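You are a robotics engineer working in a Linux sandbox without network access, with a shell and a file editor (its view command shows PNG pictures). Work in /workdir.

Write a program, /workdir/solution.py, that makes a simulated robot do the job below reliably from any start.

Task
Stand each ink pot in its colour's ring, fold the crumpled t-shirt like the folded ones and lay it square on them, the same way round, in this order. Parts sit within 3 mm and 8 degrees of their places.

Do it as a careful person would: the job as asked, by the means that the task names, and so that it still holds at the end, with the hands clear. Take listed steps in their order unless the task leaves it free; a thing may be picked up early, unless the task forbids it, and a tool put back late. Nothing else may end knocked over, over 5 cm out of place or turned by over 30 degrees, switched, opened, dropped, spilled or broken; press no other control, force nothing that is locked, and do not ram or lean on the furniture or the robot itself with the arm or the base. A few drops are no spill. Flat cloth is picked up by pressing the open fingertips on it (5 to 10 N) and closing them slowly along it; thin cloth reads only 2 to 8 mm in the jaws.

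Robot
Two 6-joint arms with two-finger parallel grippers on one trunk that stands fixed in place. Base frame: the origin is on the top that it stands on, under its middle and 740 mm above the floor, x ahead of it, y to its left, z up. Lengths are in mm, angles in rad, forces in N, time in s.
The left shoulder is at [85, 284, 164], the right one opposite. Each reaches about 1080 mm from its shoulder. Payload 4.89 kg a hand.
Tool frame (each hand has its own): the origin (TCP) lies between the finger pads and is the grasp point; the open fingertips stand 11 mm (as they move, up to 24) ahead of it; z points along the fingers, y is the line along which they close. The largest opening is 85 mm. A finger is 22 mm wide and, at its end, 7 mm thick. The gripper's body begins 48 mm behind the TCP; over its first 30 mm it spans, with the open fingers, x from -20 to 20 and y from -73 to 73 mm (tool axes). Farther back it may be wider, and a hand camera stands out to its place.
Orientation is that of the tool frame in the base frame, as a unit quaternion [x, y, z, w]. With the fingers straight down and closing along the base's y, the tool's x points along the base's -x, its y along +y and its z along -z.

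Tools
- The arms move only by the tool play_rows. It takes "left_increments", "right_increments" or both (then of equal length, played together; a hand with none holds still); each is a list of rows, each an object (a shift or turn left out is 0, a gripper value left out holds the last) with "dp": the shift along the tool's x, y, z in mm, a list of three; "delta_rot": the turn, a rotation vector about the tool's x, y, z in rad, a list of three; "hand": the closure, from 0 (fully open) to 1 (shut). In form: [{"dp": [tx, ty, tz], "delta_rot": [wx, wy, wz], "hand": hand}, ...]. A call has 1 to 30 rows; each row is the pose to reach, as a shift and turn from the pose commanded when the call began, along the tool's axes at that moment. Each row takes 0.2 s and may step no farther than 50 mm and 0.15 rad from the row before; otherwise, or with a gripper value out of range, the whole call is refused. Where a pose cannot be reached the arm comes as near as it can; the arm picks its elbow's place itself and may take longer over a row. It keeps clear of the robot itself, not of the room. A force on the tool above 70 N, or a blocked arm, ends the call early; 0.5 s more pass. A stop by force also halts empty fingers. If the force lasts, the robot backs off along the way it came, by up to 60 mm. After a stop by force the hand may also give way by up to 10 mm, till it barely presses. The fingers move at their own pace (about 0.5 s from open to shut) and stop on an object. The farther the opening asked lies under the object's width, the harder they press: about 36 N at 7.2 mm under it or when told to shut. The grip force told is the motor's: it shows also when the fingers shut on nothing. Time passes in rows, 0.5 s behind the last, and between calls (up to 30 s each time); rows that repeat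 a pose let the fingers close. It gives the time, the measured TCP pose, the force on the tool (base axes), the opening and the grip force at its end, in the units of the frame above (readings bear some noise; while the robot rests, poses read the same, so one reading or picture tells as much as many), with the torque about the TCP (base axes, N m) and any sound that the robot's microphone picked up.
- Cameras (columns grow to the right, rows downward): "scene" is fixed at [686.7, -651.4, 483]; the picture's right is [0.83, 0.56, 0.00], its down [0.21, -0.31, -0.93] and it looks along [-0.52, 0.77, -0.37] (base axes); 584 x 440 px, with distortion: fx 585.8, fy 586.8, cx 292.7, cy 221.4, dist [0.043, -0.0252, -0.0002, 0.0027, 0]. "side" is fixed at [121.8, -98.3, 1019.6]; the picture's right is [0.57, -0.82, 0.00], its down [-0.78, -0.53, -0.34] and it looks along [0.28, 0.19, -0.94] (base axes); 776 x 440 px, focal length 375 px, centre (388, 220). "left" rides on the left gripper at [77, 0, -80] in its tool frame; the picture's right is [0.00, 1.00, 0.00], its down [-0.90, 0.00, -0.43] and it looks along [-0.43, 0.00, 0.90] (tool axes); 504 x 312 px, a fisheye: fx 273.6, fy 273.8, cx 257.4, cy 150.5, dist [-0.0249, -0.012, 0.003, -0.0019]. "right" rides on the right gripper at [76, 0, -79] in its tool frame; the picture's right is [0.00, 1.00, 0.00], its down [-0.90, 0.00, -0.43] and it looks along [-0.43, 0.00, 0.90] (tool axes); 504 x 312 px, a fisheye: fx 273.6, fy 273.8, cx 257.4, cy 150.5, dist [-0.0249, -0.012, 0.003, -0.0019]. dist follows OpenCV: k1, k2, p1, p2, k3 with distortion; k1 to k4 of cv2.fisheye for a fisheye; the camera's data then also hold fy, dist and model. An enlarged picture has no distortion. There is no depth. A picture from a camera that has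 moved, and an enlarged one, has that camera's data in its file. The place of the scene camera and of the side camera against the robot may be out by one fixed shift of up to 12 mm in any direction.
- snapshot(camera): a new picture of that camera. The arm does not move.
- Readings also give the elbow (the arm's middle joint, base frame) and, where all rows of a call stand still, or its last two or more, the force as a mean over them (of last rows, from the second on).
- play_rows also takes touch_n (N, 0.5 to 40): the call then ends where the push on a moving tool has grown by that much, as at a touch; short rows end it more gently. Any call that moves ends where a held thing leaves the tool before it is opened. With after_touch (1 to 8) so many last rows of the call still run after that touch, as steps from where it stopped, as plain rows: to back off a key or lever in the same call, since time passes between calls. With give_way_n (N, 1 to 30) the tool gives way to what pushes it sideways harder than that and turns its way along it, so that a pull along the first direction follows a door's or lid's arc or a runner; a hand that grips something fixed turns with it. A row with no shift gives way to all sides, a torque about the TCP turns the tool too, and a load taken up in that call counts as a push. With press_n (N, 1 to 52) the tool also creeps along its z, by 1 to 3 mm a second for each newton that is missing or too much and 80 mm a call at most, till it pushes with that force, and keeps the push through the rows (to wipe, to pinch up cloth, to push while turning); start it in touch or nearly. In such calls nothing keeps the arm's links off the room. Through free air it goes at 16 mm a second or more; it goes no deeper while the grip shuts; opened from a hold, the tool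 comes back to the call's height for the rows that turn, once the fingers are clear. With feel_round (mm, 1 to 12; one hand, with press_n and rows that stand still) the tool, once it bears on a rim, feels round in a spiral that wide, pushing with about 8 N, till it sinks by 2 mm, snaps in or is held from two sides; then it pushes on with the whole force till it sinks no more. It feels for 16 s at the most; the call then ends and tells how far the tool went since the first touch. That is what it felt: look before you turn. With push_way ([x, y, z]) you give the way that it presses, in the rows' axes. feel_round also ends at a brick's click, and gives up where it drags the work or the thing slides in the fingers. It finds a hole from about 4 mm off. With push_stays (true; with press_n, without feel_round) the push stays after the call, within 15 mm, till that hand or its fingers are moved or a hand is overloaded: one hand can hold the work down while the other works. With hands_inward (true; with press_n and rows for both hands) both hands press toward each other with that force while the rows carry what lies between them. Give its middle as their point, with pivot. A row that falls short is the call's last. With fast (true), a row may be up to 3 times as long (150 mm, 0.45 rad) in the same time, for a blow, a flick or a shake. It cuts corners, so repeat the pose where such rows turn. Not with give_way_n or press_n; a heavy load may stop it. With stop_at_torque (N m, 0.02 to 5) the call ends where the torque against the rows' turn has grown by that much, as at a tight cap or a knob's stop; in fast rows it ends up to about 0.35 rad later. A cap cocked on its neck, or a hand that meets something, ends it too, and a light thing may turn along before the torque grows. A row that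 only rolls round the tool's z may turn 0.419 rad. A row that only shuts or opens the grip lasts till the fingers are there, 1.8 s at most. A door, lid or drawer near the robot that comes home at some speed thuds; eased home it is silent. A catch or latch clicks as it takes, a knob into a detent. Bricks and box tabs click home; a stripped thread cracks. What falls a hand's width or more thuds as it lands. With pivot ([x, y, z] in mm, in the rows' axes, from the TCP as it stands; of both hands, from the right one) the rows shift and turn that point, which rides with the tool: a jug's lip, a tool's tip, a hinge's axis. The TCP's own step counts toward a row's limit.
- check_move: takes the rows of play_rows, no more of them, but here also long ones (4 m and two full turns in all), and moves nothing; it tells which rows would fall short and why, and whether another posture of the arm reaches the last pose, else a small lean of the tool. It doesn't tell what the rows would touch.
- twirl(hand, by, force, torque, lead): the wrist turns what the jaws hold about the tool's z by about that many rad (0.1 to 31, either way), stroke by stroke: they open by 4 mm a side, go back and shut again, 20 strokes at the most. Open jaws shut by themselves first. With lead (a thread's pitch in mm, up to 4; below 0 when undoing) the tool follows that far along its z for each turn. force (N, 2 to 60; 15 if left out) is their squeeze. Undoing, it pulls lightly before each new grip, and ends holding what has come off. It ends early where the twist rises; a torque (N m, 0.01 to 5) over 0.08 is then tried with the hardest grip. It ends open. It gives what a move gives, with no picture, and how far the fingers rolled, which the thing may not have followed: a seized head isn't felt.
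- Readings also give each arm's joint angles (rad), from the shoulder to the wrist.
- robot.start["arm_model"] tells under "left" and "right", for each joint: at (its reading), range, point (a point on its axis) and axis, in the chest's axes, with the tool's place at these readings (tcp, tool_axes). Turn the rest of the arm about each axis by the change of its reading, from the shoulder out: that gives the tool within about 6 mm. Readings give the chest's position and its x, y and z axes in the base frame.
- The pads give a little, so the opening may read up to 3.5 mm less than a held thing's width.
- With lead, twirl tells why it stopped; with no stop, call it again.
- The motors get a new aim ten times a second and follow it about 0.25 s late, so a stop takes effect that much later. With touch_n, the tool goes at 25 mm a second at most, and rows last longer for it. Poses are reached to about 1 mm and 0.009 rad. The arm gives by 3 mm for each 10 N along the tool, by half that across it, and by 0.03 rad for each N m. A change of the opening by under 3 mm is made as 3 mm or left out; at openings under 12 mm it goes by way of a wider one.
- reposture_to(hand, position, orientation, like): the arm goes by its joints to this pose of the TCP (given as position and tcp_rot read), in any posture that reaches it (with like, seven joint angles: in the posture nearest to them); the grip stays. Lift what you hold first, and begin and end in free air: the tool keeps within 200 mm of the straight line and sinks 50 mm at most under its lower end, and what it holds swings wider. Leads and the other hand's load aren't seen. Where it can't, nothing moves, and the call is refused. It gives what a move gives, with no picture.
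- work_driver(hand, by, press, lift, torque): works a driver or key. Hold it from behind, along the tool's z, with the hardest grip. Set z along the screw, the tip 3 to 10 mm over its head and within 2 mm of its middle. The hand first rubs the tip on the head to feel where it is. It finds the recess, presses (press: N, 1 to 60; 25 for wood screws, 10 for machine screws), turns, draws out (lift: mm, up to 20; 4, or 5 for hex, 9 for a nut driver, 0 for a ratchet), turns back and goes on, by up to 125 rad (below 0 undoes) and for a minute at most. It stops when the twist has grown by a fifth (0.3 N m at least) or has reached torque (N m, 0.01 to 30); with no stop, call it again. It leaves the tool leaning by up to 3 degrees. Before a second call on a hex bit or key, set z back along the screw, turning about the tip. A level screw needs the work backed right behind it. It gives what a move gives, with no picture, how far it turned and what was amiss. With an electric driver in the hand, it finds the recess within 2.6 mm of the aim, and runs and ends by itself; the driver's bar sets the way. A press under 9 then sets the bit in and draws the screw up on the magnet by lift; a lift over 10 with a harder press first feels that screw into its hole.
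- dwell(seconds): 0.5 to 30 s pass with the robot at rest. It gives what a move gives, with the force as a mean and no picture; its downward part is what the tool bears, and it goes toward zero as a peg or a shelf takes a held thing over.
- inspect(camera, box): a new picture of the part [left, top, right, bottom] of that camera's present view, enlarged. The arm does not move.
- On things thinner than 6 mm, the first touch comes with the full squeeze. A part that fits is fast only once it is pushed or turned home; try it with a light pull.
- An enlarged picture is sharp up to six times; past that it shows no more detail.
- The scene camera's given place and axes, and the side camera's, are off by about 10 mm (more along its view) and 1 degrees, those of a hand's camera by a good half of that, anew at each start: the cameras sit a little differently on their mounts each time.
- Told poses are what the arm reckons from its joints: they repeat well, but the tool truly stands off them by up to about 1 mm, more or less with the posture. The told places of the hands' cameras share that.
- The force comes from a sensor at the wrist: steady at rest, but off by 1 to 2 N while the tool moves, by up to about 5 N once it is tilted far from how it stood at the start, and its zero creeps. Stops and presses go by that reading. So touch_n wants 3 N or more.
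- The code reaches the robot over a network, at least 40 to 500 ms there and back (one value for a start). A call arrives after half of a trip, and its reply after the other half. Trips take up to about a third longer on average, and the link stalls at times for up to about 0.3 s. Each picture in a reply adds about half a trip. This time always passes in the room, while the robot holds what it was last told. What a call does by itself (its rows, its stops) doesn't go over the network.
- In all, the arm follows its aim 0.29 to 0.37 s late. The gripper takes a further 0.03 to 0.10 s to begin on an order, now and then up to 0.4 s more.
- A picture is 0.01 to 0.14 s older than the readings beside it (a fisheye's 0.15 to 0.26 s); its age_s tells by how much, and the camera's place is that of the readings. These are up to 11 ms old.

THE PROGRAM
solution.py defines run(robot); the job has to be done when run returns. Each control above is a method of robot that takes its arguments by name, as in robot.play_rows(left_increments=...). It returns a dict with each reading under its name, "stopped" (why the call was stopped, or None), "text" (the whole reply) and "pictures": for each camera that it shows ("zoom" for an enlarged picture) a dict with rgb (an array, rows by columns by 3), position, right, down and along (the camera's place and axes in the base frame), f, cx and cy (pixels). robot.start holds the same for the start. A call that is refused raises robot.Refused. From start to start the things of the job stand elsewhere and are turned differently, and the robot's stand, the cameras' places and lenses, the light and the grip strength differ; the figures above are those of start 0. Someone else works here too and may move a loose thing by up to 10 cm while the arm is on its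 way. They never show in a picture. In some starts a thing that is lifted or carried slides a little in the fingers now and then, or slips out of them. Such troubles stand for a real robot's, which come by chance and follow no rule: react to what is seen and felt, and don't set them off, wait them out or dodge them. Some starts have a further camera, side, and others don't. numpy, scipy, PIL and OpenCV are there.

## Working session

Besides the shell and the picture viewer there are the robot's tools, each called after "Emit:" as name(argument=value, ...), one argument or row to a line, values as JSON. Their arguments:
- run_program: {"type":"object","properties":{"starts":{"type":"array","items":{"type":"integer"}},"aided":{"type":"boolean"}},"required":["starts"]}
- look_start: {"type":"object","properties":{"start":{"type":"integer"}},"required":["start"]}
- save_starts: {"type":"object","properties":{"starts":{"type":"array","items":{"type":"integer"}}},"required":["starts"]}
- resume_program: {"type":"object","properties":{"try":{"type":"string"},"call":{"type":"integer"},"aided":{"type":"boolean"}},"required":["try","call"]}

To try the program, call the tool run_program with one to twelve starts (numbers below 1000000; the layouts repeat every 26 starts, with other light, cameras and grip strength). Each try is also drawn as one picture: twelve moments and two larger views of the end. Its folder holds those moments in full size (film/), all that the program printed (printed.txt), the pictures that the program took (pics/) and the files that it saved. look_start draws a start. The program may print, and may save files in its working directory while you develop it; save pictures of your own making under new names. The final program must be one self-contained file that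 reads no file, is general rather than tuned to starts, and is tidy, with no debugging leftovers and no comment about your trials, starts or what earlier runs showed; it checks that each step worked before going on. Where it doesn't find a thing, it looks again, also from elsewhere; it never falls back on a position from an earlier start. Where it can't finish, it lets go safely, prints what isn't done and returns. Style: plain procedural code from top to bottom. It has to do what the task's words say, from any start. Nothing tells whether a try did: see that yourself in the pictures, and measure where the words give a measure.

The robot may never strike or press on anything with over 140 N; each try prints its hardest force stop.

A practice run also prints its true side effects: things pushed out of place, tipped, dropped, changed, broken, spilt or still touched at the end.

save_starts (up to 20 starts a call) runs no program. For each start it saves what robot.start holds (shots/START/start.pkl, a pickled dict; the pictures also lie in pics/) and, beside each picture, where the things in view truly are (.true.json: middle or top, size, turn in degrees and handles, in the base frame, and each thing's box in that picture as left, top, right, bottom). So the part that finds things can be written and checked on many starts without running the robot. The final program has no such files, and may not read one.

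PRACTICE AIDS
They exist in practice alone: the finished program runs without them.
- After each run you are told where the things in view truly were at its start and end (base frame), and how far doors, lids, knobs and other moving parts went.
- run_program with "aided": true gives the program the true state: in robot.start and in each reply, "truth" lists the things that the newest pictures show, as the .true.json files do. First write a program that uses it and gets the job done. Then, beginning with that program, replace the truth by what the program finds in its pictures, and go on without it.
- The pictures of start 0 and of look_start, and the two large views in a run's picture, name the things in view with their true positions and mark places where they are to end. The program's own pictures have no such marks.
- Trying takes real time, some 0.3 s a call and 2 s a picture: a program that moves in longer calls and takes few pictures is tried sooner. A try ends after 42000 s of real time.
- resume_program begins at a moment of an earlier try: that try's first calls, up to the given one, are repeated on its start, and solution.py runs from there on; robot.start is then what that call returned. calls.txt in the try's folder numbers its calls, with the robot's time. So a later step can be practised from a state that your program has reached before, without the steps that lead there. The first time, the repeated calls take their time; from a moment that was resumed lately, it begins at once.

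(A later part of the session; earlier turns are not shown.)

```bash
cd /workdir; cat dev/g1.py; cat dev/fake.py
```

```text
def run(robot):
    STATE.update(robot=robot, reading=robot.start, walls=[], blocks=[], mount={h: np.zeros(6) for h in HANDS}); note_truth(robot.start)
    T = true_room()
    def view(h, *a):
        c, goal = viewpoint(h, *a); log('room', c); return goal if c < 100 else pose(h)
    try:
        travel({'left': view('left', (450, 430), 10, 590, 3), 'right': view('right', (430, -220), 0, 590, 0)}); tag('survey')
        for h in HANDS: take(h)
        rack = place(T, 377, -175)
        if T[2]:
            travel({'left': view('left', (850, 580), 15, 590, 0), 'right': view('right', (580, 80), 40, 590, 0)})
            for h in HANDS: take(h)
        for h in ('right', 'left'):
            a = outward(h, rack); tag('rack' + h[0])
            for turn, z in ((0, 400), (70, 220), (-70, 220)):
                travel_alone(h, view(h, rack, a + turn, z, 12)); take(h)
        tag('heap'); c = true_at('crumpled cream t-shirt'); a = outward('left', c)
        travel_alone('left', view('left', c, a, 430, 8)); take('left', [130, 10, 380, 250])
        tag('pile'); c = place(T, 362, 615); a = outward('left', c)
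        travel_alone('left', view('left', c, a, 400, 5)); take('left', [150, 30, 360, 240])
    except GiveUp as e: log('GAVE UP', str(e))
"""Kinematic stand-in for the robot: checks row limits and reports low clearances; pictures are the start's."""
import pickle, json, sys, os, numpy as np, copy
from scipy.spatial.transform import Rotation
class Refused(Exception): pass
class Fake:
    Refused = Refused
    def __init__(s, n, M):
        s.M = M; s.start = pickle.load(open(f'/workdir/shots/{n%26}/start.pkl', 'rb')); T = {}
        for c in s.start['pictures']:
            for t in json.load(open(f'/workdir/shots/{n%26}/pics/000_{c}.true.json'))['things']: T[t['name']] = t
        s.start['truth'] = list(T.values()); s.r = {k: v for k, v in s.start.items() if k != 'pictures'}; s.worst = 1e9
    def play_rows(s, left_increments=None, right_increments=None, **o):
        M = s.M; r = dict(s.r); lim = 3 if o.get('fast') else 1; P = {}
        for h, rows in (('left', left_increments), ('right', right_increments)):
            if not rows: continue
            p0, R0 = np.array(r[h+'_position']), Rotation.from_quat(r[h+'_tcp_rot']).as_matrix(); P[h] = [(p0, R0)]
            assert len(rows) <= 30
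            for w in rows:
                p, R = p0 + R0 @ w['dp'], R0 @ Rotation.from_rotvec(w['delta_rot']).as_matrix()
                assert np.linalg.norm(p - P[h][-1][0]) <= 50*lim and M['angle_between'](R, P[h][-1][1]) <= .15*lim, 'step'
                P[h].append((p, R))
                if 'hand' in w: r[h+'_width'] = max(4., 85*(1-w['hand']))
            r[h+'_position'] = p.tolist(); r[h+'_tcp_rot'] = Rotation.from_matrix(R).as_quat().tolist()
        n = max(map(len, P.values())); room = M['room_along']({h: P[h][1:] for h in P})
        if room < 12: print('   LOW', M['START'], 'call', M['STATE'].get('ncall', 0)+1, round(room), M['STATE'].get('tag'))
        r['time_s'] = round(r['time_s'] + .2*(n-1) + .7, 1); s.r = r
        return r
    def snapshot(s, camera): return {'pictures': {camera: s.start['pictures'][camera]}}
    def inspect(s, camera, box): return {'pictures': {'zoom': s.start['pictures'][camera]}}
if __name__ == '__main__':
    for n in map(int, sys.argv[1:]):
        d = f'/tmp/fake_start{n}'; os.system(f'rm -rf {d}; mkdir -p {d}'); os.chdir(d)
        M = {}; exec(compile(open('/workdir/solution.py').read(), 'solution.py', 'exec'), M); f = Fake(n, M)
        M['run'](f); print(n, 'time', f.r['time_s'])
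```

```bash
cd /workdir; cat dev/x4.py; cat dev/x2.py; cat dev/x5.py | head -80
```

```text
def outline(picture, F, z=4., reach=330, step=1.5):
    us = np.arange(-reach, reach, step)
    rgb, seen = plan_view(picture, F, us, us, z)
    seen &= place(F, us[:, None], us[None])[..., 0] < 572
    labels, n = ndimage.label(cloth_mask(rgb, seen, step))
    k = np.argmax(ndimage.sum(np.exp(-(us[:, None] ** 2 + us[None] ** 2) / 150 ** 2), labels, range(1, n + 1))) + 1
    i, j = np.nonzero(labels == k)
    return place(F, us[i], us[j])[:, :2]
def look(c, tag):
    p, R = dev_cam_pose([c[0] + 110, c[1] + 20, 520], 0)
    travel({'left': (p, R), 'right': (np.array([480., -200, 200]), down(60))}, openings={'left': 85})
    pic = dev_zoom('left', [110, 0, 400, 260], tag); true_shirt(tag); pic['tool'] = pose('left')
    if os.environ.get('V'): pic = cam0load('/workdir/runs/025_start1/my/002_top.png'); pic['tool'] = dev_cam_pose([380, 130, 530], 0)
    pic['clear'] = finger_mask(pic, 85)
    cv2.imwrite(f"my/clear{STATE['nkeep']}.jpg", pic['rgb'][:, :, ::-1] // (2 - pic['clear'])[..., None])
    return outline(pic, frame(c, 0)) + [5, 0]
def cam0load(f):
    import sys; sys.path.insert(0, '/workdir/dev'); from cam0 import load; return load(f)
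def extent(q, axis, lo, hi):
    """least and greatest coordinate along `axis` of the points whose other coordinate lies in lo..hi"""
    band = q[(q[:, 1 - axis] >= lo) & (q[:, 1 - axis] <= hi), axis]
    return band.min(), band.max()
def flat_frame(P, angle):
    F = frame(P.mean(0), angle)
    for _ in range(3):
        q = local(F, P); lo, hi = q[:, 0].min(), q[:, 0].max()
        a = place(F, lo + 60, np.mean([extent(q, 1, u - 3, u + 3) for u in lo + np.arange(40, 90, 10)]))
        b = place(F, hi, np.mean([extent(q, 1, u - 2, u + 2) for u in hi - np.arange(20, 40, 5)]))
        F = frame(b, heading(b - a))
    log('frame', F, 'length', hi - lo, 'area', len(P) * 2.25 / 100)
    return F
def press_pair(tracks, closing, op, press=7, above=12):
    cost, G = plan_grips(np.array(tracks, float), closing); log('plan', cost)
    travel({h: (G[h][0][0] + 50 * UP, G[h][0][1]) for h in G}, 90, {h: op for h in G})
    move({h: [way(G[h][0][0] + above * UP, G[h][0][1], step=30)] for h in G})
    play({h: [pose(h) + (g,) for g in (None, None, None, None, 0)] for h in G}, press_n=press)
    if min(width(h) for h in G) < 1: raise GiveUp('missed')
    return G
def chain(robot):
    begin(robot); true_frame(1); v = variant()
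    hems = {1: np.array([159., 299]), -1: np.array([145., 13])}; yc = 120
    lift = [(170, 60), (170, 200), (190, 330), (230, 450)]
    lay = [(400, 455), (585, 440), (595, 425), (515, 385), (325, 195), (135, 14)]
    tracks = [[at(hems[s] + [14, -s * 15], 0.5)] + [[x, (156 if k < 2 else yc) + s * (130 if k < 1 else 137), z] for k, (x, z) in enumerate(lift + lay)] for s in (1, -1)]
    G = grip_pair(tracks, [0, 0], 34)
    carry(G, 1, 5, 45); dev_snap('scene', 'mid'); true_shirt('mid')
    carry(G, 5, None, 45)
    let_go()
    F = frame([550, yc], 0)
    for s in (1, -1):
        P = look((340, yc), 'top')
        if s == 1: F = flat_frame(P, 0); q = local(F, P); line = 91
        else:
            q = local(F, P); us = np.arange(q[:, 0].min() + 40, -60, 10); k = np.polyfit(us, [extent(q, 1, u - 2, u + 2)[1] for u in us], 1); log('edge', k * 10)
            F = frame(place(F, q[:, 0].max(), k[1] - 91), F[2] + np.degrees(k[0])); q = local(F, P)
        side = q[s * q[:, 1] > 100]; uh = side[:, 0].min() + 20
        eh = max(s * np.array(extent(q, 1, uh - 8, uh + 8)))
        zone = side[side[:, 0] > -200]; tip = zone[np.argmax(s * zone[:, 1] + 0.3 * zone[:, 0])]; ut = tip[0] - 18; et = max(s * np.array(extent(q, 1, ut - 6, ut + 6)))
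        log('holds', uh, eh, ut, et)
        tracks = []
        for u, e in ((uh, eh), (ut, et)):
            c = line + 14; r = e - 14 - c
            tracks.append([place(F, u, s * (e - 14), 0.5)] + [place(F, u, s * (c + k * r), z * r + h) for k, z, h in ((0.6, 0.5, 8), (0, 0.8, 10), (-0.6, 0.5, 14), (-0.95, 0, 14))])
        G = grip_pair(tracks, [F[2] + 90] * 2, 34)
        carry(G); let_go(op=36)
    P = look((340, yc), 'top'); q = local(F, P); us = np.arange(q[:, 0].min() + 40, -60, 10)
    E = np.array([extent(q, 1, u - 2, u + 2) for u in us]); log('widths', E[::4, 1] - E[::4, 0]); k = np.polyfit(us, E.mean(1), 1)
    F = frame(place(F, q[:, 0].max(), k[1]), F[2] + np.degrees(k[0])); q = local(F, P)
    tracks = []
    for s in (1, -1):
        u = np.median([extent(q, 0, w - 2, w + 2)[0] for w in s * np.arange(45, 75, 5)]) + 29; c = -225 - 20; r = c - u
        tracks.append([place(F, u, s * 60, 2)] + [place(F, c - k * r, s * 60, z * r + h) for k, z, h in ((0.7, 0.45, 10), (0, 0.85, 10), (-0.7, 0.45, 25), (-0.95, 0, 24))])
    G = press_pair(tracks, [F[2]] * 2, 38)
    carry(G, 1, None, 40); let_go(op=36)
    P = look((380, yc), 'top'); q = local(F, P); log('packet', q.min(0), q.max(0))
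    mid = np.mean(extent(q, 1, q[:, 0].min() + 20, q[:, 0].min() + 60))
    tracks = []
    for s in (1, -1):
        u = np.median([extent(q, 0, w - 2, w + 2)[0] for w in mid + s * np.arange(45, 75, 5)]) + 20
        p = place(F, u, mid + s * 60, 6)
        tracks.append([p] + [at([p[0] + dx, yc + s * 61], z) for dx, z in ((0, 60), (20, 170), (40, 260), (-120, 250), (-120, 215), (-60, 185), (110, 22))])
    G = press_pair(tracks, [F[2]] * 2, 48, above=22)
    carry(G, 1, 5, 45); dev_zoom('scene', [100, 0, 520, 330], 'mid'); carry(G, 5, None, 40); let_go(op=44)
    look((340, yc), 'top')
def run(robot):
    try: chain(robot)
    except GiveUp as e: log('GAVE UP', str(e))
def run(robot):
    try: chain(robot)
    except GiveUp as e: log('GAVE UP', str(e))
def chain(robot):
    begin(robot); v = START // 26 % 4; FAKE = os.environ.get('V'); log('VARIANT', v)
    if not FAKE: true_pots(robot)
    move({'left': [way(*dev_cam_pose([400, 260, 450], 30))], 'right': [way([450, -120, 200], down(45))]})
    dev_snap('left', 'heap'); t = true_shirt('heap')
    a = heading(t['own_corners'][3] - t['own_corners'][2]) + 65.2
    f = lambda q: at(t['centre'][:2] + spin(UP, a)[:2, :2] @ (np.array(q, float) - [307, 216]), 1)
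    yc = 170
    O = [(440, 370), (465, 295), (555, 280), (455, 205), (320, 186), (325, 53), (312, 10)] if v != 2 else [(480, 362), (560, 320), (560, 250), (450, 175), (310, 140), (312, 30), (340, 8)]
    path = [(390, 150), (370, 372)] + O
    first = [f((303, 320)), f((378, 120) if v != 3 else (356, 128))]
    G = grip_pair([[p, p + 45 * UP] + [[x, yc + s * (180 if k == 0 else 205), z] for k, (x, z) in enumerate(path)] for s, p in zip((1, -1), first)], [a + 115, a + (80 if v != 3 else 100)], 48, 1)
    def settle(G, n):
        for h in G:
            yaw = 0 if abs(wrap(heading(-G[h][0][1][:, 0]))) < 90 else 180
            for k in range(n, len(G[h])): p, R = G[h][k]; G[h][k] = tip_pose(p + TIP * R[:, 2], down(yaw))
    settle(G, 2)
    carry(G, 1, 4, 48); carry(G, 4, None, 149, fast=True); let_go(op=45)
    t = look_top((350, 170))
    if not FAKE:
        hem = t['own_corners'][:2, :2]; V = unit(hem[np.argmax(hem[:, 1])] - hem[np.argmin(hem[:, 1])]); V = unit(V + direction(86)); U = np.array([V[1], -V[0]]); neck = t['neck'][:2]
    else: neck, U, V = np.array([232., 165]), np.array([1., 0]), np.array([0., 1])
    yc = 145; half = (100, 85, 100, 118)[v]; edge = (half - 58) * 0.42
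    path = [(280, 120)] + [(x + 25, z) for x, z in [[310, 494], [196, 452], [198, 457], [220, 388], [288, 290], [367, 184], [459, 82], [492, 22], [507, 9]]]
    a = heading(U)
    G = grip_pair([[at(neck + (edge + (12 if v == 1 else 14)) * U + s * half * V, 0)] + [[x, yc + s * half, z] for x, z in path] for s in (1, -1)], [a + 65, a - 65] if v == 1 else [a, a], 40 if v == 1 else 32)
    carry(G, 1, 3, 48); dev_snap('scene', 'mid'); true_shirt('hang')
    carry(G, 3, None, 149, fast=True); let_go()
    t = look_top((350, yc))
    if FAKE: t = {'own_corners': np.array([[135., 0, 0], [135, 290, 0], [485, 375, 0], [485, -85, 0]]), 'neck': np.array([560., 145, 0])}
    for s in (1, -1):
        F, a, hems, tips = shirt_frame(t)
        tracks = []
        for u, e in ((hems[s][0] + 18, abs(hems[s][1])), (tips[s][0] - 18, abs(tips[s][1]) - 10)):
            if e < 125: raise GiveUp('not flat')
            r = e - 14 - 92
            tracks.append([F(u, s * (e - 14))] + [F(u, s * (92 + k * r), z * r + 8 + 6 * (k < 0)) for k, z in ((0.6, 0.5), (0, 0.8), (-0.6, 0.5), (-1, 0))])
        G = grip_pair(tracks, [a + 90] * 2, 34)
        carry(G); dev_snap('scene', 'mid'); let_go(op=30)
        t1 = look_top((350, yc))
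        if not FAKE:
            d = t1['neck'] - t['neck']; log('neck moved', d)
            keep_ = [k for k in range(4) if s * ((t['own_corners'][k] - t['neck'])[:2] @ direction(a + 90)) < 0]
            new = t['own_corners'] + d
            if s == 1:
                for k in range(4): new[k] = t1['own_corners'][k] if k in keep_ else t['own_corners'][k] + (t1['own_corners'] - t['own_corners'])[k ^ 1]
            else: new = t['own_corners'] + d
            t = {'neck': t1['neck'], 'own_corners': new}
    F, a, hems, tips = shirt_frame(t); L = -(hems[1][0] + hems[-1][0]) / 2; r = L / 2 - 15
    G = grip_pair([[F(-20, s * 68, 2)] + [F(-L / 2 + k * r, s * 68, z * r + 10 + 15 * (k < 0)) for k, z in ((0.7, 0.4), (0, 0.85), (-0.7, 0.45), (-1, 0))] for s in (1, -1)], [a, a], op=42)
    carry(G, 1, 3, 40); dev_snap('scene', 'mid'); carry(G, 3, None, 40); let_go(op=30)
    look_top((300, yc))
import re
def check(paths):
    arguments = {}
    for hand, path in paths.items():
        p0, R0 = pose(hand)
        arguments[hand + '_increments'] = [{'dp': (R0.T @ (p - p0)).tolist(), 'delta_rot': Rotation.from_matrix(R0.T @ R).as_rotvec().tolist()} for p, R in path]
    return STATE['robot'].check_move(**arguments)
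def run(robot):
    begin(robot); true_frame(); rng = np.random.default_rng(START); out = []
    x, yc = {1: (250, 140), 2: (380, -450), 9: (330, 150)}.get(START % 26, (330, 100))
    side = STATE['turn'][:, 1]
    for n in range(8):
        still = HANDS[n % 2]; mover = other_hand(still); s = 1 if still == 'left' else -1
        def draw(h, p):
            while True:
                R = down(outward(h, p) + rng.uniform(-130, 130), rng.uniform(-25, 25) * (rng.random() < .6), rng.uniform(-20, 20) * (rng.random() < .4))
                if clearance(h, p, R) > 15: return R
        p = at([x + rng.uniform(-60, 60), yc + rng.uniform(-60, 60)], 160)
        for k in range(50):
            R = draw(still, p); q = p - s * 380 * side; R2 = draw(mover, q)
            if gap_between(arm_balls(still, p, R)[0][0], arm_balls(mover, q, R2)[0][0]) > 60: break
        travel({still: (p, R), mover: (q, R2)}, 160, {h: (4, 40)[n // 2 % 2] for h in HANDS})
        for k in range(14):
            d = spin(UP, rng.uniform(-50, 50)) @ (-s * side); R3 = draw(mover, p + 200 * d); ds = np.arange(330, 40, -10)
            path = [(p + t * d, R3) for t in ds]
            if clearance(mover, np.array([a for a, _ in path]), np.array([b for _, b in path])) < 8: continue
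            text = check({mover: path})['text']; m = re.search(r'\(row (\d+): ([^;]*); short by ([\d.]+)', text)
            if not m or int(m[1]) == 1: continue
            i = int(m[1]) - 1; A = balls_now(still); B = arm_balls(mover, *path[i])[0][0]
            D = np.linalg.norm(A[:, None, :3] - B[None, :, :3], axis=2) - A[:, None, 3] - B[None, :, 3]
            log('HIT', still, int(ds[i]), m[2], m[3], 'gap', D.min(), [int(v) for v in np.unravel_index(D.argmin(), D.shape)])
            out.append((still, pose(still), path, i, m[2], float(m[3]), width(still), STATE['turn'], STATE['shift']))
    pickle.dump(out, open('hits.pkl', 'wb'))
```

```bash
cd /workdir; ls src_old; cat src_old/*pot*; ls runs; ls runs/029_start0/my; cat dev/m.py dev/mont.py
```

```text
00_head.py
10_motion.py
20_arm.py
25_plan.py
30_see.py
003_start0
004_start0
005_start12
005_start2
005_start3
005_start9
006_start0
006_start10
006_start13
006_start17
006_start18
006_start19
006_start20
006_start26
006_start4
006_start6
006_start7
006_start8
007_start1
008_start1
009_start1
010_start1
011_start1
012_start1
013_start1
014_start1
015_start1
016_start1
017_start1
018_start1
019_start105
019_start27
019_start53
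019_start79
020_start1
021_start1
022_start1
023_start1
024_start1
025_start1
026_start1
027_start0
027_start1
028_start0
028_start2
028_start9
029_start0
029_start1
029_start2
029_start22
029_start3
029_start4
029_start8
029_start9
001_survey.pkl
001_survey.png
002_survey.pkl
002_survey.png
003_rackr.pkl
003_rackr.png
004_rackr.pkl
004_rackr.png
005_rackr.pkl
005_rackr.png
006_rackl.pkl
006_rackl.png
007_rackl.pkl
007_rackl.png
008_rackl.pkl
008_rackl.png
009_heap.pkl
009_heap.png
010_pile.pkl
010_pile.png
#!/usr/bin/env python3
"m.py out cols files..."
import sys,cv2,os
sys.path.insert(0,'/workdir/dev')
from mont import mont
sc=float(os.environ.get('SC',1))
fs=sys.argv[3:]
ims=[cv2.imread(f)[:,:,::-1] for f in fs]
if sc!=1: ims=[cv2.resize(i,None,fx=sc,fy=sc,interpolation=cv2.INTER_AREA) for i in ims]
mont(ims,int(sys.argv[2]),'/workdir/view/'+sys.argv[1]+'.png',[os.path.basename(f)[:-4] for f in fs])
import pickle,sys,numpy as np,cv2
def mont(imgs,cols,path,labels=None):
    h=max(i.shape[0] for i in imgs); w=max(i.shape[1] for i in imgs)
    rows=(len(imgs)+cols-1)//cols
    M=np.zeros((rows*h,cols*w,3),np.uint8)
    for k,i in enumerate(imgs):
        i=np.ascontiguousarray(i).copy()
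        if i.ndim==2: i=np.dstack([i]*3)
        if labels: 
            cv2.putText(i,str(labels[k]),(5,20),0,0.6,(0,0,0),3);cv2.putText(i,str(labels[k]),(5,20),0,0.6,(255,255,0),1)
        M[k//cols*h:k//cols*h+i.shape[0],k%cols*w:k%cols*w+i.shape[1]]=i
    cv2.imwrite(path,M[:,:,::-1])cat: 'src_old/*pot*': No such file or directory
```

```bash
cd /workdir; cat dev/devlib_old.py | sed -n 1,200p | cut -c1-260; cat dev/b1.py | cut -c1-260; cat src_old/25_plan.py | sed -n '/def plan_grips/,$p' | cut -c1-220
```

```text
import os, time, pickle, json
START = int(os.getcwd().split('start')[-1].split('_')[0]) if 'start' in os.getcwd() else 0
T0 = time.time()
def log(*a):
    with open('log.txt', 'a') as f: print(*[np.round(x, 1).tolist() if isinstance(x, (np.ndarray, np.floating, float)) else x for x in a], file=f)
def log_call(paths, options):
    r = STATE['reading']; STATE['ncall'] = STATE.get('ncall', 0) + 1
    log(f"  #{STATE['ncall']} t={r['time_s']} real={time.time()-T0:.0f} rows={len(next(iter(paths.values())))}", options or '',
        *[f"{h[0]}:{np.round(pose(h)[0]).astype(int).tolist()} err={np.linalg.norm(pose(h)[0]-paths[h][-1][0]):.1f} F={np.round(force(h),1).tolist()} w={width(h)} g={r[h+'_finger_force']}" for h in paths], (r['stopped'] or '')[:90], r.get('sound') or '')
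    if max(np.linalg.norm(pose(h)[0]-paths[h][-1][0]) for h in paths) > 12 and not options.get('press_n') and not options.get('touch_n'): log('  TEXT', r['text'][:400].replace('\n', ' | '))
def note_truth(r):
    STATE['ncall'] = STATE.get('ncall', 0) + 1
    for t in r.get('truth') or []: STATE.setdefault('truth', {})[t['name']] = t
def true_shirt(tag=None):
    t = STATE.get('truth', {}).get('crumpled cream t-shirt')
    if t is None: return None
    d = {k: np.array([from_base(q) for q in np.atleast_2d(t[k])]).squeeze() for k in ('centre', 'own_corners', 'neck')}
    if tag: log(tag, 'TRUTH open', str(t['lies_open']), 'top', t['top_z'], {k: np.round(v).astype(int).tolist() for k, v in d.items()}, {k: v for k, v in t.items() if k not in ('name', 'centre', 'own_corners', 'neck', 'corners', 'top_z', 'lies_open', 'box')})
    return d
RACK_AT = {0:(377,-175,0),1:(285,-36,45),2:(532,211,45),3:(327,-325,0),5:(327,-225,0),9:(214,-107,45),11:(532,211,45),12:(567,246,45),14:(567,246,45),15:(532,211,45),16:(567,246,45),21:(532,211,45),22:(277,-175,0),23:(377,-275,0),24:(327,-225,0),25:(327,-225,0
def true_frame(s=None):
    x, y, a = RACK_AT.get((START if s is None else s) % 26, RACK_AT[0])
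    STATE['turn'] = spin(UP, a); STATE['shift'] = np.array([377., -175, 0]) - STATE['turn'] @ [x, y, 0]
    STATE['walls'] = [(np.array([1., 0]), -240.), (np.array([0., -1]), -825.)]
def dev_snap(c, tag=None):
    r = STATE['robot'].snapshot(camera=c); note_truth(r)
    p = in_frame(r['pictures'][c])
    if tag: keep(tag, p)
    return p
def dev_zoom(c, box, tag=None):
    r = STATE['robot'].inspect(camera=c, box=[int(v) for v in box]); note_truth(r)
    p = in_frame(r['pictures']['zoom'])
    if tag: keep(tag, p)
    return p
def keep(tag, p):
    os.makedirs('my', exist_ok=True)
    STATE['nkeep'] = STATE.get('nkeep', 0) + 1
    n = f"my/{STATE['nkeep']:03d}_{tag}"
    cv2.imwrite(n + '.png', p['rgb'][:, :, ::-1])
    json.dump({k: (v.tolist() if isinstance(v, np.ndarray) else v) for k, v in p.items() if k in ('position','right','down','along','f','fy','cx','cy','dist','model','hand','tool_p','tool_R')}, open(n + '.json', 'w'))
def in_frame(p):
    p = dict(p); p['position'] = from_base(p['position'])
    for k in ('right', 'down', 'along'): p[k] = STATE['turn'] @ np.array(p[k], float)
    return p
def dev_cam_pose(eye, yaw, tilt=0.):
    R = down(yaw, tilt - 25.5)
    return np.array(eye, float) - R @ [77., 0, -80], R
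def true_pots(robot):
    COL = ('black', 'teal', 'green', 'orange', 'red'); T = STATE['truth']; last = None
    for attempt in range(9):
        rack = from_base(T['ink pot rack']['centre']) if 'ink pot rack' in T else np.array([377., -175, 0])
        rings = {c: rack[:2] + [(k - 2) * 54.3, 0] for k, c in enumerate(COL)}
        P = {c: from_base(T[c + ' ink pot']['centre'])[:2] for c in COL}
        todo = [c for c in COL if np.linalg.norm(P[c] - rings[c]) > 12]
        if not todo: break
        c = max(todo, key=lambda c: min([np.linalg.norm(P[c] - P[o]) for o in todo if o != c] + [200])); p = P[c]; ring = rings[c]
        others = [P[o] for o in todo if o != c] + [rack[:2] + [x, 10] for x in range(-130, 131, 20)] + list(true_shirt()['own_corners'][:, :2])
        best = None
        for h in ('right', 'left'):
            for yaw in range(-180, 180, 15):
                room = min(np.linalg.norm(o - (p + s * 38 * direction(yaw + 90))) for o in others for s in (-1, 1))
                for yaw2 in (0, 180):
                    c2 = min(clearance(h, at(q, z), down(y)) for q, y in ((p, yaw), (ring, yaw2), ((p + ring) / 2, yaw + wrap(yaw2 - yaw) / 2)) for z in (42, 125))
                    score = min(room - 35, 15) * 3 + min(c2, 30) * 3 - abs(wrap(yaw - yaw2)) / 10 - abs(wrap(yaw - outward(h, p))) / 10 + 20 * (h == last)
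                    if best is None or score > best[0]: best = score, h, yaw, yaw2, room, c2
        _, h, yaw, yaw2, room, c2 = best; log('pot', c, h, yaw, yaw2, room, c2)
        if last not in (None, h):
            a = heading(STATE['turn'][:, 0]); move({last: [way(at(from_base(ARM_BASE[last])[:2] + 520 * direction(a), 300), down(a))]})
        last = h; R, R2 = down(yaw), down(yaw2)
        move({h: [way(at(p, 125), R, 55)]})
        dev_snap(h, 'pot'); p = from_base(T[c + ' ink pot']['centre'])[:2]
        move({h: [way(at(p, 100), R), way(at(p, 80), R, rows=2), way(at(p, 42), R, step=12)]})
        move({h: [way(at(p, 42), R, 0)]})
        move({h: [way(at(p, 125), R), way(at(ring, 125), R2), way(at(ring, 78), R2)]})
        dev_snap(h, 'held')
        q = from_base(T[c + ' ink pot']['centre']); off = (q - pose(h)[0])[:2]; log('held off', q - pose(h)[0])
        if np.linalg.norm(off) < 15:
            move({h: [way(at(ring - off, 72), R2), way(at(ring - off, 40), R2, step=8)]}, touch_n=6)
        q = pose(h)[0]
        move({h: [way(q, R2, 50), way(at(q, 125), R2)]})
        dev_snap(h, 'put')
def begin(robot):
    STATE['robot'] = robot; STATE['reading'] = robot.start; note_truth(robot.start); STATE['ncall'] = 0; true_frame()
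def pinch_pose(h, xy, yaw, base=0.):
    best = (-1e9,)
    for y in (yaw, yaw + 180):
        for pitch in range(-50, 51, 5):
            R = down(y, pitch); z = base + TIP * np.cos(np.radians(pitch)) + 11 * abs(np.sin(np.radians(pitch)))
            p = at(np.array(xy) - TIP * R[:2, 2], z)
            room = min(clearance(h, p, R), clearance(h, p + 80 * UP, R))
            score = min(room, 20) * 5 - abs(pitch) - abs(wrap(y - outward(h, p))) / 10
            if score > best[0]: best = score, p, R, room, pitch
    log('pinch', h, best[1], 'room', best[3], 'pitch', best[4])
    return best[1], best[2]
def dev_pinch(G, op, deep=0.):
    move({h: [way(p + 70 * UP, R, op)] for h, (p, R) in G.items()})
    move({h: [way(p + 10 * UP, R, step=35), way(p - (1 + deep) * UP, R, step=6), way(p + (0.5 - deep) * UP, R, 0, rows=3), way(p + (0.5 - deep) * UP, R, 0)] for h, (p, R) in G.items()})
def top_look(h, c, z=520, tag='top', extra=None, yaw=0):
    p, R = dev_cam_pose([c[0] + 30, c[1], z], yaw)
    routes = {h: [way(pose(h)[0] + 70 * UP, pose(h)[1]), way(p, R, 85)]}
    if extra: routes[other_hand(h)] = [way(pose(other_hand(h))[0] + 70 * UP, pose(other_hand(h))[1]), extra]
    move(routes); dev_zoom(h, [110, 0, 400, 260], tag); true_shirt(tag)
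def variant():
    """pop the first file of /workdir/queue"""
    for f in ([] if 'V' in os.environ else sorted(os.listdir('/workdir/queue'))):
        try: os.rename('/workdir/queue/' + f, 'variant_' + f)
        except OSError: continue
        log('VARIANT', f, time.strftime('%H:%M:%S')); return f
    return os.environ.get('V', 'A')
def pinch1(h, p, R, op, touch=4, above=60, pre=()):
    move({h: list(pre) + [way(p + above * UP, R, op), way(p + 14 * UP, R, step=40)]})
    return play({h: [(p + z * UP, R, None) for z in (9, 4, -1, -6)] + [(p - 5.5 * UP, R, 18), (p - 5 * UP, R, 0)]}, touch_n=touch, after_touch=2)
def pinch2(G, op, deep=0.):
    move({h: [way(p + 60 * UP, R, op), way(p + 10 * UP, R, step=40), way(p - (1 + deep) * UP, R, step=6), way(p + (0.5 - deep) * UP, R, 0, rows=1)] for h, (p, R) in G.items()})
def tip_way(tip, R, op=None, **kw):
    return way(np.array(tip, float) - TIP * R[:, 2], R, op, **kw)
def pinch_press(h, p, R, op, press=7, above=60, pre=()):
    move({h: list(pre) + [way(p + above * UP, R, op), way(p + 6 * UP, R, step=30)]})
    q = pose(h)[0]
    return play({h: [(q, R, g) for g in (None, None, None, None, 0)]}, press_n=press)
def peek(h, tag='mid'):
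    dev_zoom(h, [120, 20, 400, 230], tag); true_shirt(tag)
def aim_pose(eye, target, roll=0.):
    d = unit(np.array(target, float) - eye); yaw = heading(d); tilt = np.degrees(np.arccos(-d[2]))
    return dev_cam_pose(eye, yaw, tilt)
def go(*ws, **kw): return move({h: [w[h] for w in ws] for h in HANDS}, **kw)
def let_go(hs=HANDS, op=40): move({h: [way(*pose(h), op)] for h in hs})
def look_top(c, tag='top', z=520):
    p, R = dev_cam_pose([c[0] + 30, c[1], z], 20)
    travel({'left': (p, R), 'right': (np.array([500., -230, 220]), down(60))}, openings={'left': 85})
    dev_zoom('left', [110, 0, 400, 260], tag); return true_shirt(tag)
def grip_pair(tracks, closing, op=32, deep=0., inward=None):
    tracks = np.array(tracks, float); tracks[..., 2] = np.maximum(tracks[..., 2], 0)
    cost, G = plan_grips(tracks, closing)
    log('plan', cost, {h: [np.round(np.r_[p, R[:2, 2] * 57]).astype(int).tolist() for p, R in G[h][:1] + G[h][-1:]] for h in G})
    travel({h: (G[h][0][0] + 50 * UP, G[h][0][1]) for h in G}, 90, {h: op for h in G})
    todo = list(G)
    for attempt in range(3):
        S = {h: G[h][0] for h in todo}
        move({h: [way(p + 10 * UP, R, op + 6 * attempt, step=40), way(p - (deep + attempt) * UP, R, step=6), way(p + (1.5 - deep - attempt) * UP, R, 0)] for h, (p, R) in S.items()})
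        todo = [h for h in G if width(h) < 1]
        if not todo: return G
        move({h: [way(pose(h)[0] + 25 * UP, pose(h)[1], op + 6)] for h in todo})
    for h in G: dev_zoom(h, [120, 20, 400, 230], 'miss')
    raise GiveUp('missed')
def carry(G, first=1, last=None, step=30, **kw):
    return move({h: [way(p, R, step=step) for p, R in G[h][first:last]] for h in G}, **kw)
def shirt_frame(t):
    hem = t['own_corners'][:2, :2].mean(0); neck = t['neck'][:2]; U = unit(neck - hem); V = np.array([-U[1], U[0]])
    F = lambda u, v, z=0.: at(neck + u * U + v * V, z); inv = lambda p: np.array([(p[:2] - neck) @ U, (p[:2] - neck) @ V])
    q = np.array([inv(p) for p in t['own_corners']]); log('uv', q)
    hems = sorted(q[:2], key=lambda a: -a[1]); tips = sorted(q[2:], key=lambda a: -a[1])
    return F, heading(U), dict(zip((1, -1), hems)), dict(zip((1, -1), tips))

def note_picture(p):
    STATE['ncall'] = STATE.get('ncall', 0) + 1
    os.makedirs('my', exist_ok=True); STATE['nkeep'] = STATE.get('nkeep', 0) + 1
    n = f"my/{STATE['nkeep']:03d}_{STATE.get('tag', 'pic')}"
    cv2.imwrite(n + '.png', p['rgb'][:, :, ::-1])
    d = {k: v for k, v in p.items() if k in ('position','right','down','along','f','fy','cx','cy','dist','model','hand','tool','told')}; d['opening'] = width(p['hand'])
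    json.dump(d, open(n + '.json', 'w'), default=lambda a: a.tolist())
    log('  pic', n, 'call', STATE['ncall'])

import threading
def _bark():
    log('WATCHDOG'); os._exit(3)
_dog = threading.Timer(float(os.environ.get('DOG', 5400)), _bark); _dog.daemon = True; _dog.start()
def pinch_pose(h, xy, yaw):
    best = (-1e9,)
    for y in (yaw, yaw + 180):
        for pitch in range(-50, 51, 5):
            R = down(y, pitch); z = TIP * np.cos(np.radians(pitch)) + 11 * abs(np.sin(np.radians(pitch)))
            p = at(np.array(xy) - TIP * R[:2, 2], z)
            room = min(clearance(h, p, R), clearance(h, p + 80 * UP, R))
            score = min(room, 20) * 5 - abs(pitch) - abs(wrap(y - outward(h, p))) / 10
            if score > best[0]: best = score, p, R, room, pitch
    log('pinch', h, best[1], 'room', best[3], 'pitch', best[4])
    return best[1], best[2]
def run(robot):
    STATE['robot'] = robot; STATE['reading'] = robot.start; note_truth(robot.start); STATE['ncall'] = 0; true_frame()
    k = [0, 4, 6, 7, 8, 10, 13, 17, 18, 19, 20, 26].index(START)
    mode = ['press', 'blind', 'touch'][k % 3]; seam = k >= 9; shake = k % 4
    log('VARIANT', mode, 'seam', seam, 'shake', shake)
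    true_pots(robot)
    move({'left': [way(*dev_cam_pose([400, 260, 450], 0))], 'right': [way([400, -100, 200], down(0))]})
    dev_snap('left', 'heap'); t = true_shirt('heap')
    a = heading(t['own_corners'][3] - t['own_corners'][2]) + 65.2
    f = lambda q: t['centre'][:2] + spin(UP, a)[:2, :2] @ (np.array(q, float) - [307, 216])
    if seam: G = {'left': pinch_pose('left', f((272, 290)), a + 30), 'right': pinch_pose('right', f((315, 125)), a - 10)}
    else: G = {'left': pinch_pose('left', f((303, 320)), a + 25), 'right': pinch_pose('right', f((378, 120)), a - 10)}
    op = {'left': 42, 'right': 42 if seam else 55}
    move({h: [way(p + 90 * UP, R, op[h])] for h, (p, R) in G.items()})
    if mode == 'press':
        move({h: [way(p + 8 * UP, R, step=35)] for h, (p, R) in G.items()})
        play({h: [pose(h) + (g,) for g in (op[h], op[h], op[h], op[h], 20, 0)] for h in G}, press_n=7)
    elif mode == 'blind':
        move({h: [way(p + 10 * UP, R, step=35), way(p - 0.5 * UP, R, step=6), way(p + 1.5 * UP, R, 0, rows=4), way(p + 1.5 * UP, R, 0)] for h, (p, R) in G.items()})
    else:
        move({h: [way(p + 12 * UP, R, step=35)] for h, (p, R) in G.items()})
        for h, (p, R) in G.items():
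            play({h: [(p + z * UP, R, None) for z in (7, 2, -3, -7)] + [(p - 6 * UP, R, 20), (p - 5 * UP, R, 0)]}, touch_n=4, after_touch=2)
    def pair(x, yc, span, z, **kw):
        out = {}
        for h, s in (('left', 1), ('right', -1)):
            p = np.array([x, yc + s * span / 2, z]); out[h] = way(p, leaning(h, p, 0), **kw)
        return out
    def go(*ws, **kw):
        return move({h: [w[h] for w in ws] for h in HANDS}, **kw)
    s0 = 300 if seam else 400
    go({h: way(pose(h)[0] + [15, 0, 50], pose(h)[1]) for h in HANDS}, pair(400, 170, s0 - 60, 250), pair(420, 140, s0, 450))
    dev_snap('scene', 'hang0'); true_shirt('hang')
    move({h: [way(pose(h)[0] + [0, s * 90, 0], pose(h)[1], step=5)] for h, s in (('left', 1), ('right', -1))}, touch_n=3.5)
    span = pose('left')[0][1] - pose('right')[0][1]; log('span', span)
    dev_snap('scene', 'hang1'); dev_snap('side', 'hang1'); true_shirt('taut')
    span -= 15; yc = span / 2 - 115
    if shake == 1: go(*[pair(420, yc, span, z, step=140) for z in (540, 540, 430, 430, 540, 540, 450)], fast=True)
    if shake == 2: go(*[pair(x, yc, span, 450, step=140) for x in (520, 520, 400, 400, 520, 520, 420)], fast=True)
    if shake in (1, 2): dev_snap('scene', 'hang2'); true_shirt('shaken')
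    if shake == 3: go(pair(420, yc, span, 430, step=140), pair(280, yc, span, 400, step=140), pair(280, yc, span, 330, step=140), pair(380, yc, span, 200, step=140), pair(480, yc, span, 100, step=100), pair(550, yc, span, 40, step=50), fast=True)
    else: go(pair(240, yc, span, 420), pair(260, yc, span, 370), pair(400, yc, span, 190, step=40), pair(550, yc, span, 40, step=40))
    dev_snap('scene', 'laid')
    move({h: [way(*pose(h), 45), way(pose(h)[0] + [0, 0, 90], pose(h)[1]), way(*dev_cam_pose([400, 150, 520], 0), 85) if h == 'left' else way([500, -250, 300], down(0))] for h in HANDS})
    dev_snap('left', 'top'); dev_zoom('left', [110, 10, 400, 260], 'top'); dev_snap('scene', 'end'); true_shirt('laid')
def plan_grips(tracks, closing, pinched=1):
    """Which hand takes which track (fingertip positions, the first `pinched` on the cloth), and how it leans along it.
    `closing` is the heading along which each hand's fingers close. Returns a cost and hand -> poses."""
    options = {}
    for k, track in enumerate(tracks):
        for hand in HANDS:
            for yaw in (closing[k] + 90, closing[k] - 90):
                frames = []
                for n, tip in enumerate(track):
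                    tilts = PINCH_TILTS if n < pinched else CARRY_TILTS
                    p, R = tip_pose(tip, spin(UP, yaw) @ (PINCH_TURNS if n < pinched else CARRY_TURNS))
                    cost = np.hypot(*tilts.T) * (0.5 if n < pinched else 0.15) + 3 * np.maximum(ROOM - clearances(hand, p, R), 0)
                    keep = np.argsort(cost)[:12]
                    frames.append((cost[keep], p[keep], R[keep], arm_balls(hand, p[keep], R[keep])[0]))
                    if cost.min() > 150:
                        break
                else:
                    turn = abs(wrap(yaw - outward(hand, track[0]))) / 30
                    options.setdefault((k, hand), []).append((turn, frames))
    best = 1e9, None
    for hands in (HANDS, HANDS[::-1]):
        for turn0, first in options.get((0, hands[0]), []):
            for turn1, second in options.get((1, hands[1]), []):
                costs, poses = [], ([], [])
                for a, b in zip(first, second):
                    total = a[0][:, None] + b[0][None] + 3 * np.maximum(ROOM - gap_between(a[3][:, None], b[3][None]), 0)
                    i, j = np.unravel_index(total.argmin(), total.shape)
                    costs.append(total[i, j])
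                    poses[0].append((a[1][i], a[2][i]))
                    poses[1].append((b[1][j], b[2][j]))
                cost = max(costs) + 0.2 * np.mean(costs) + turn0 + turn1
                if cost < best[0]:
                    best = cost, dict(zip(hands, poses))
    return best


PINCH_TURNS = np.array([down(0, *tilt) for tilt in PINCH_TILTS])
CARRY_TURNS = np.array([down(0, *tilt) for tilt in CARRY_TILTS])
```

View /workdir/start0/pics/000_scene.png

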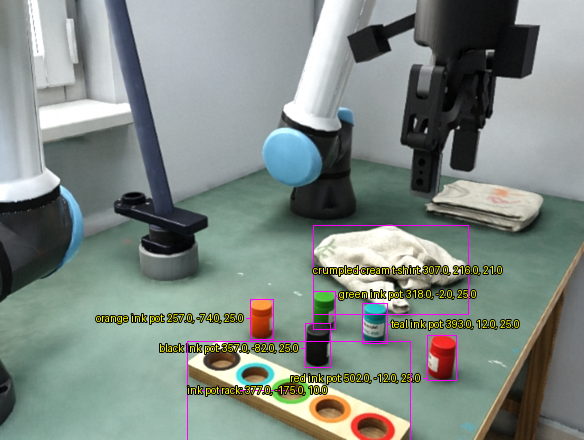

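```bash
cd /workdir; python3 dev/m.py a 2 runs/029_start0/my/00{1,2,3,4}*.png runs/029_start0/my/009*.png runs/029_start0/my/010*.png; python3 -c "
import cv2; i=cv2.imread('view/a.png'); print(i.shape)"
```

```text
(1512, 1008, 3)
```

```bash
cd /workdir; python3 dev/m.py a 2 runs/029_start0/my/00{1,2,3,4}*.png; SC=0.7 python3 dev/m.py b 2 runs/029_start0/my/009*.png runs/029_start0/my/010*.png; cat shots/0/pics/000_side.true.json | head -c 2500
```

```text
{"time_s": 0.0, "things": [{"name": "red ink pot", "centre": [502.0, -12.0, 25.0], "size": [32.0, 32.0, 49.0], "yaw": -88.0, "tilt": 0, "foot_top_z": [0.0, 49.0], "box": [434, 212, 448, 228]}, {"name": "orange ink pot", "centre": [257.0, -74.0, 25.0], "size": [32.0, 32.0, 49.0], "yaw": 173.0, "tilt": 0, "foot_top_z": [0.0, 49.0], "box": [404, 299, 417, 314]}, {"name": "green ink pot", "centre": [318.0, -2.0, 25.0], "size": [32.0, 32.0, 49.0], "yaw": 147.0, "tilt": 0, "foot_top_z": [0.0, 49.0], "box": [394, 264, 407, 279]}, {"name": "teal ink pot", "centre": [393.0, 12.0, 25.0], "size": [32.0, 32.0, 49.0], "yaw": -10.0, "tilt": 0, "foot_top_z": [0.0, 49.0], "box": [406, 238, 418, 254]}, {"name": "black ink pot", "centre": [357.0, -82.0, 25.0], "size": [32.0, 32.0, 49.0], "yaw": 174.0, "tilt": 0, "foot_top_z": [0.0, 49.0], "box": [427, 269, 441, 284]}, {"name": "crumpled cream t-shirt", "centre": [307.0, 216.0, 21.0], "corners": [[436.0, 295.0, 5.0], [312.0, 342.0, 3.0], [196.0, 161.0, 19.0], [393.0, 88.0, 3.0]], "top_z": 67.0, "own_corners": [[347.0, 204.0, 2.0], [361.0, 223.0, 2.0], [309.0, 313.0, 1.0], [400.0, 116.0, 2.0]], "lies_open": 0.29, "neck": [301.0, 168.0, 1.0], "box": [297, 183, 389, 274]}, {"name": "ink pot rack", "centre": [377.0, -175.0, 10.0], "size": [64.0, 280.0, 19.0], "yaw": 90.0, "tilt": 0, "foot_top_z":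 [0.0, 19.0], "box": [428, 243, 504, 344]}]}
```

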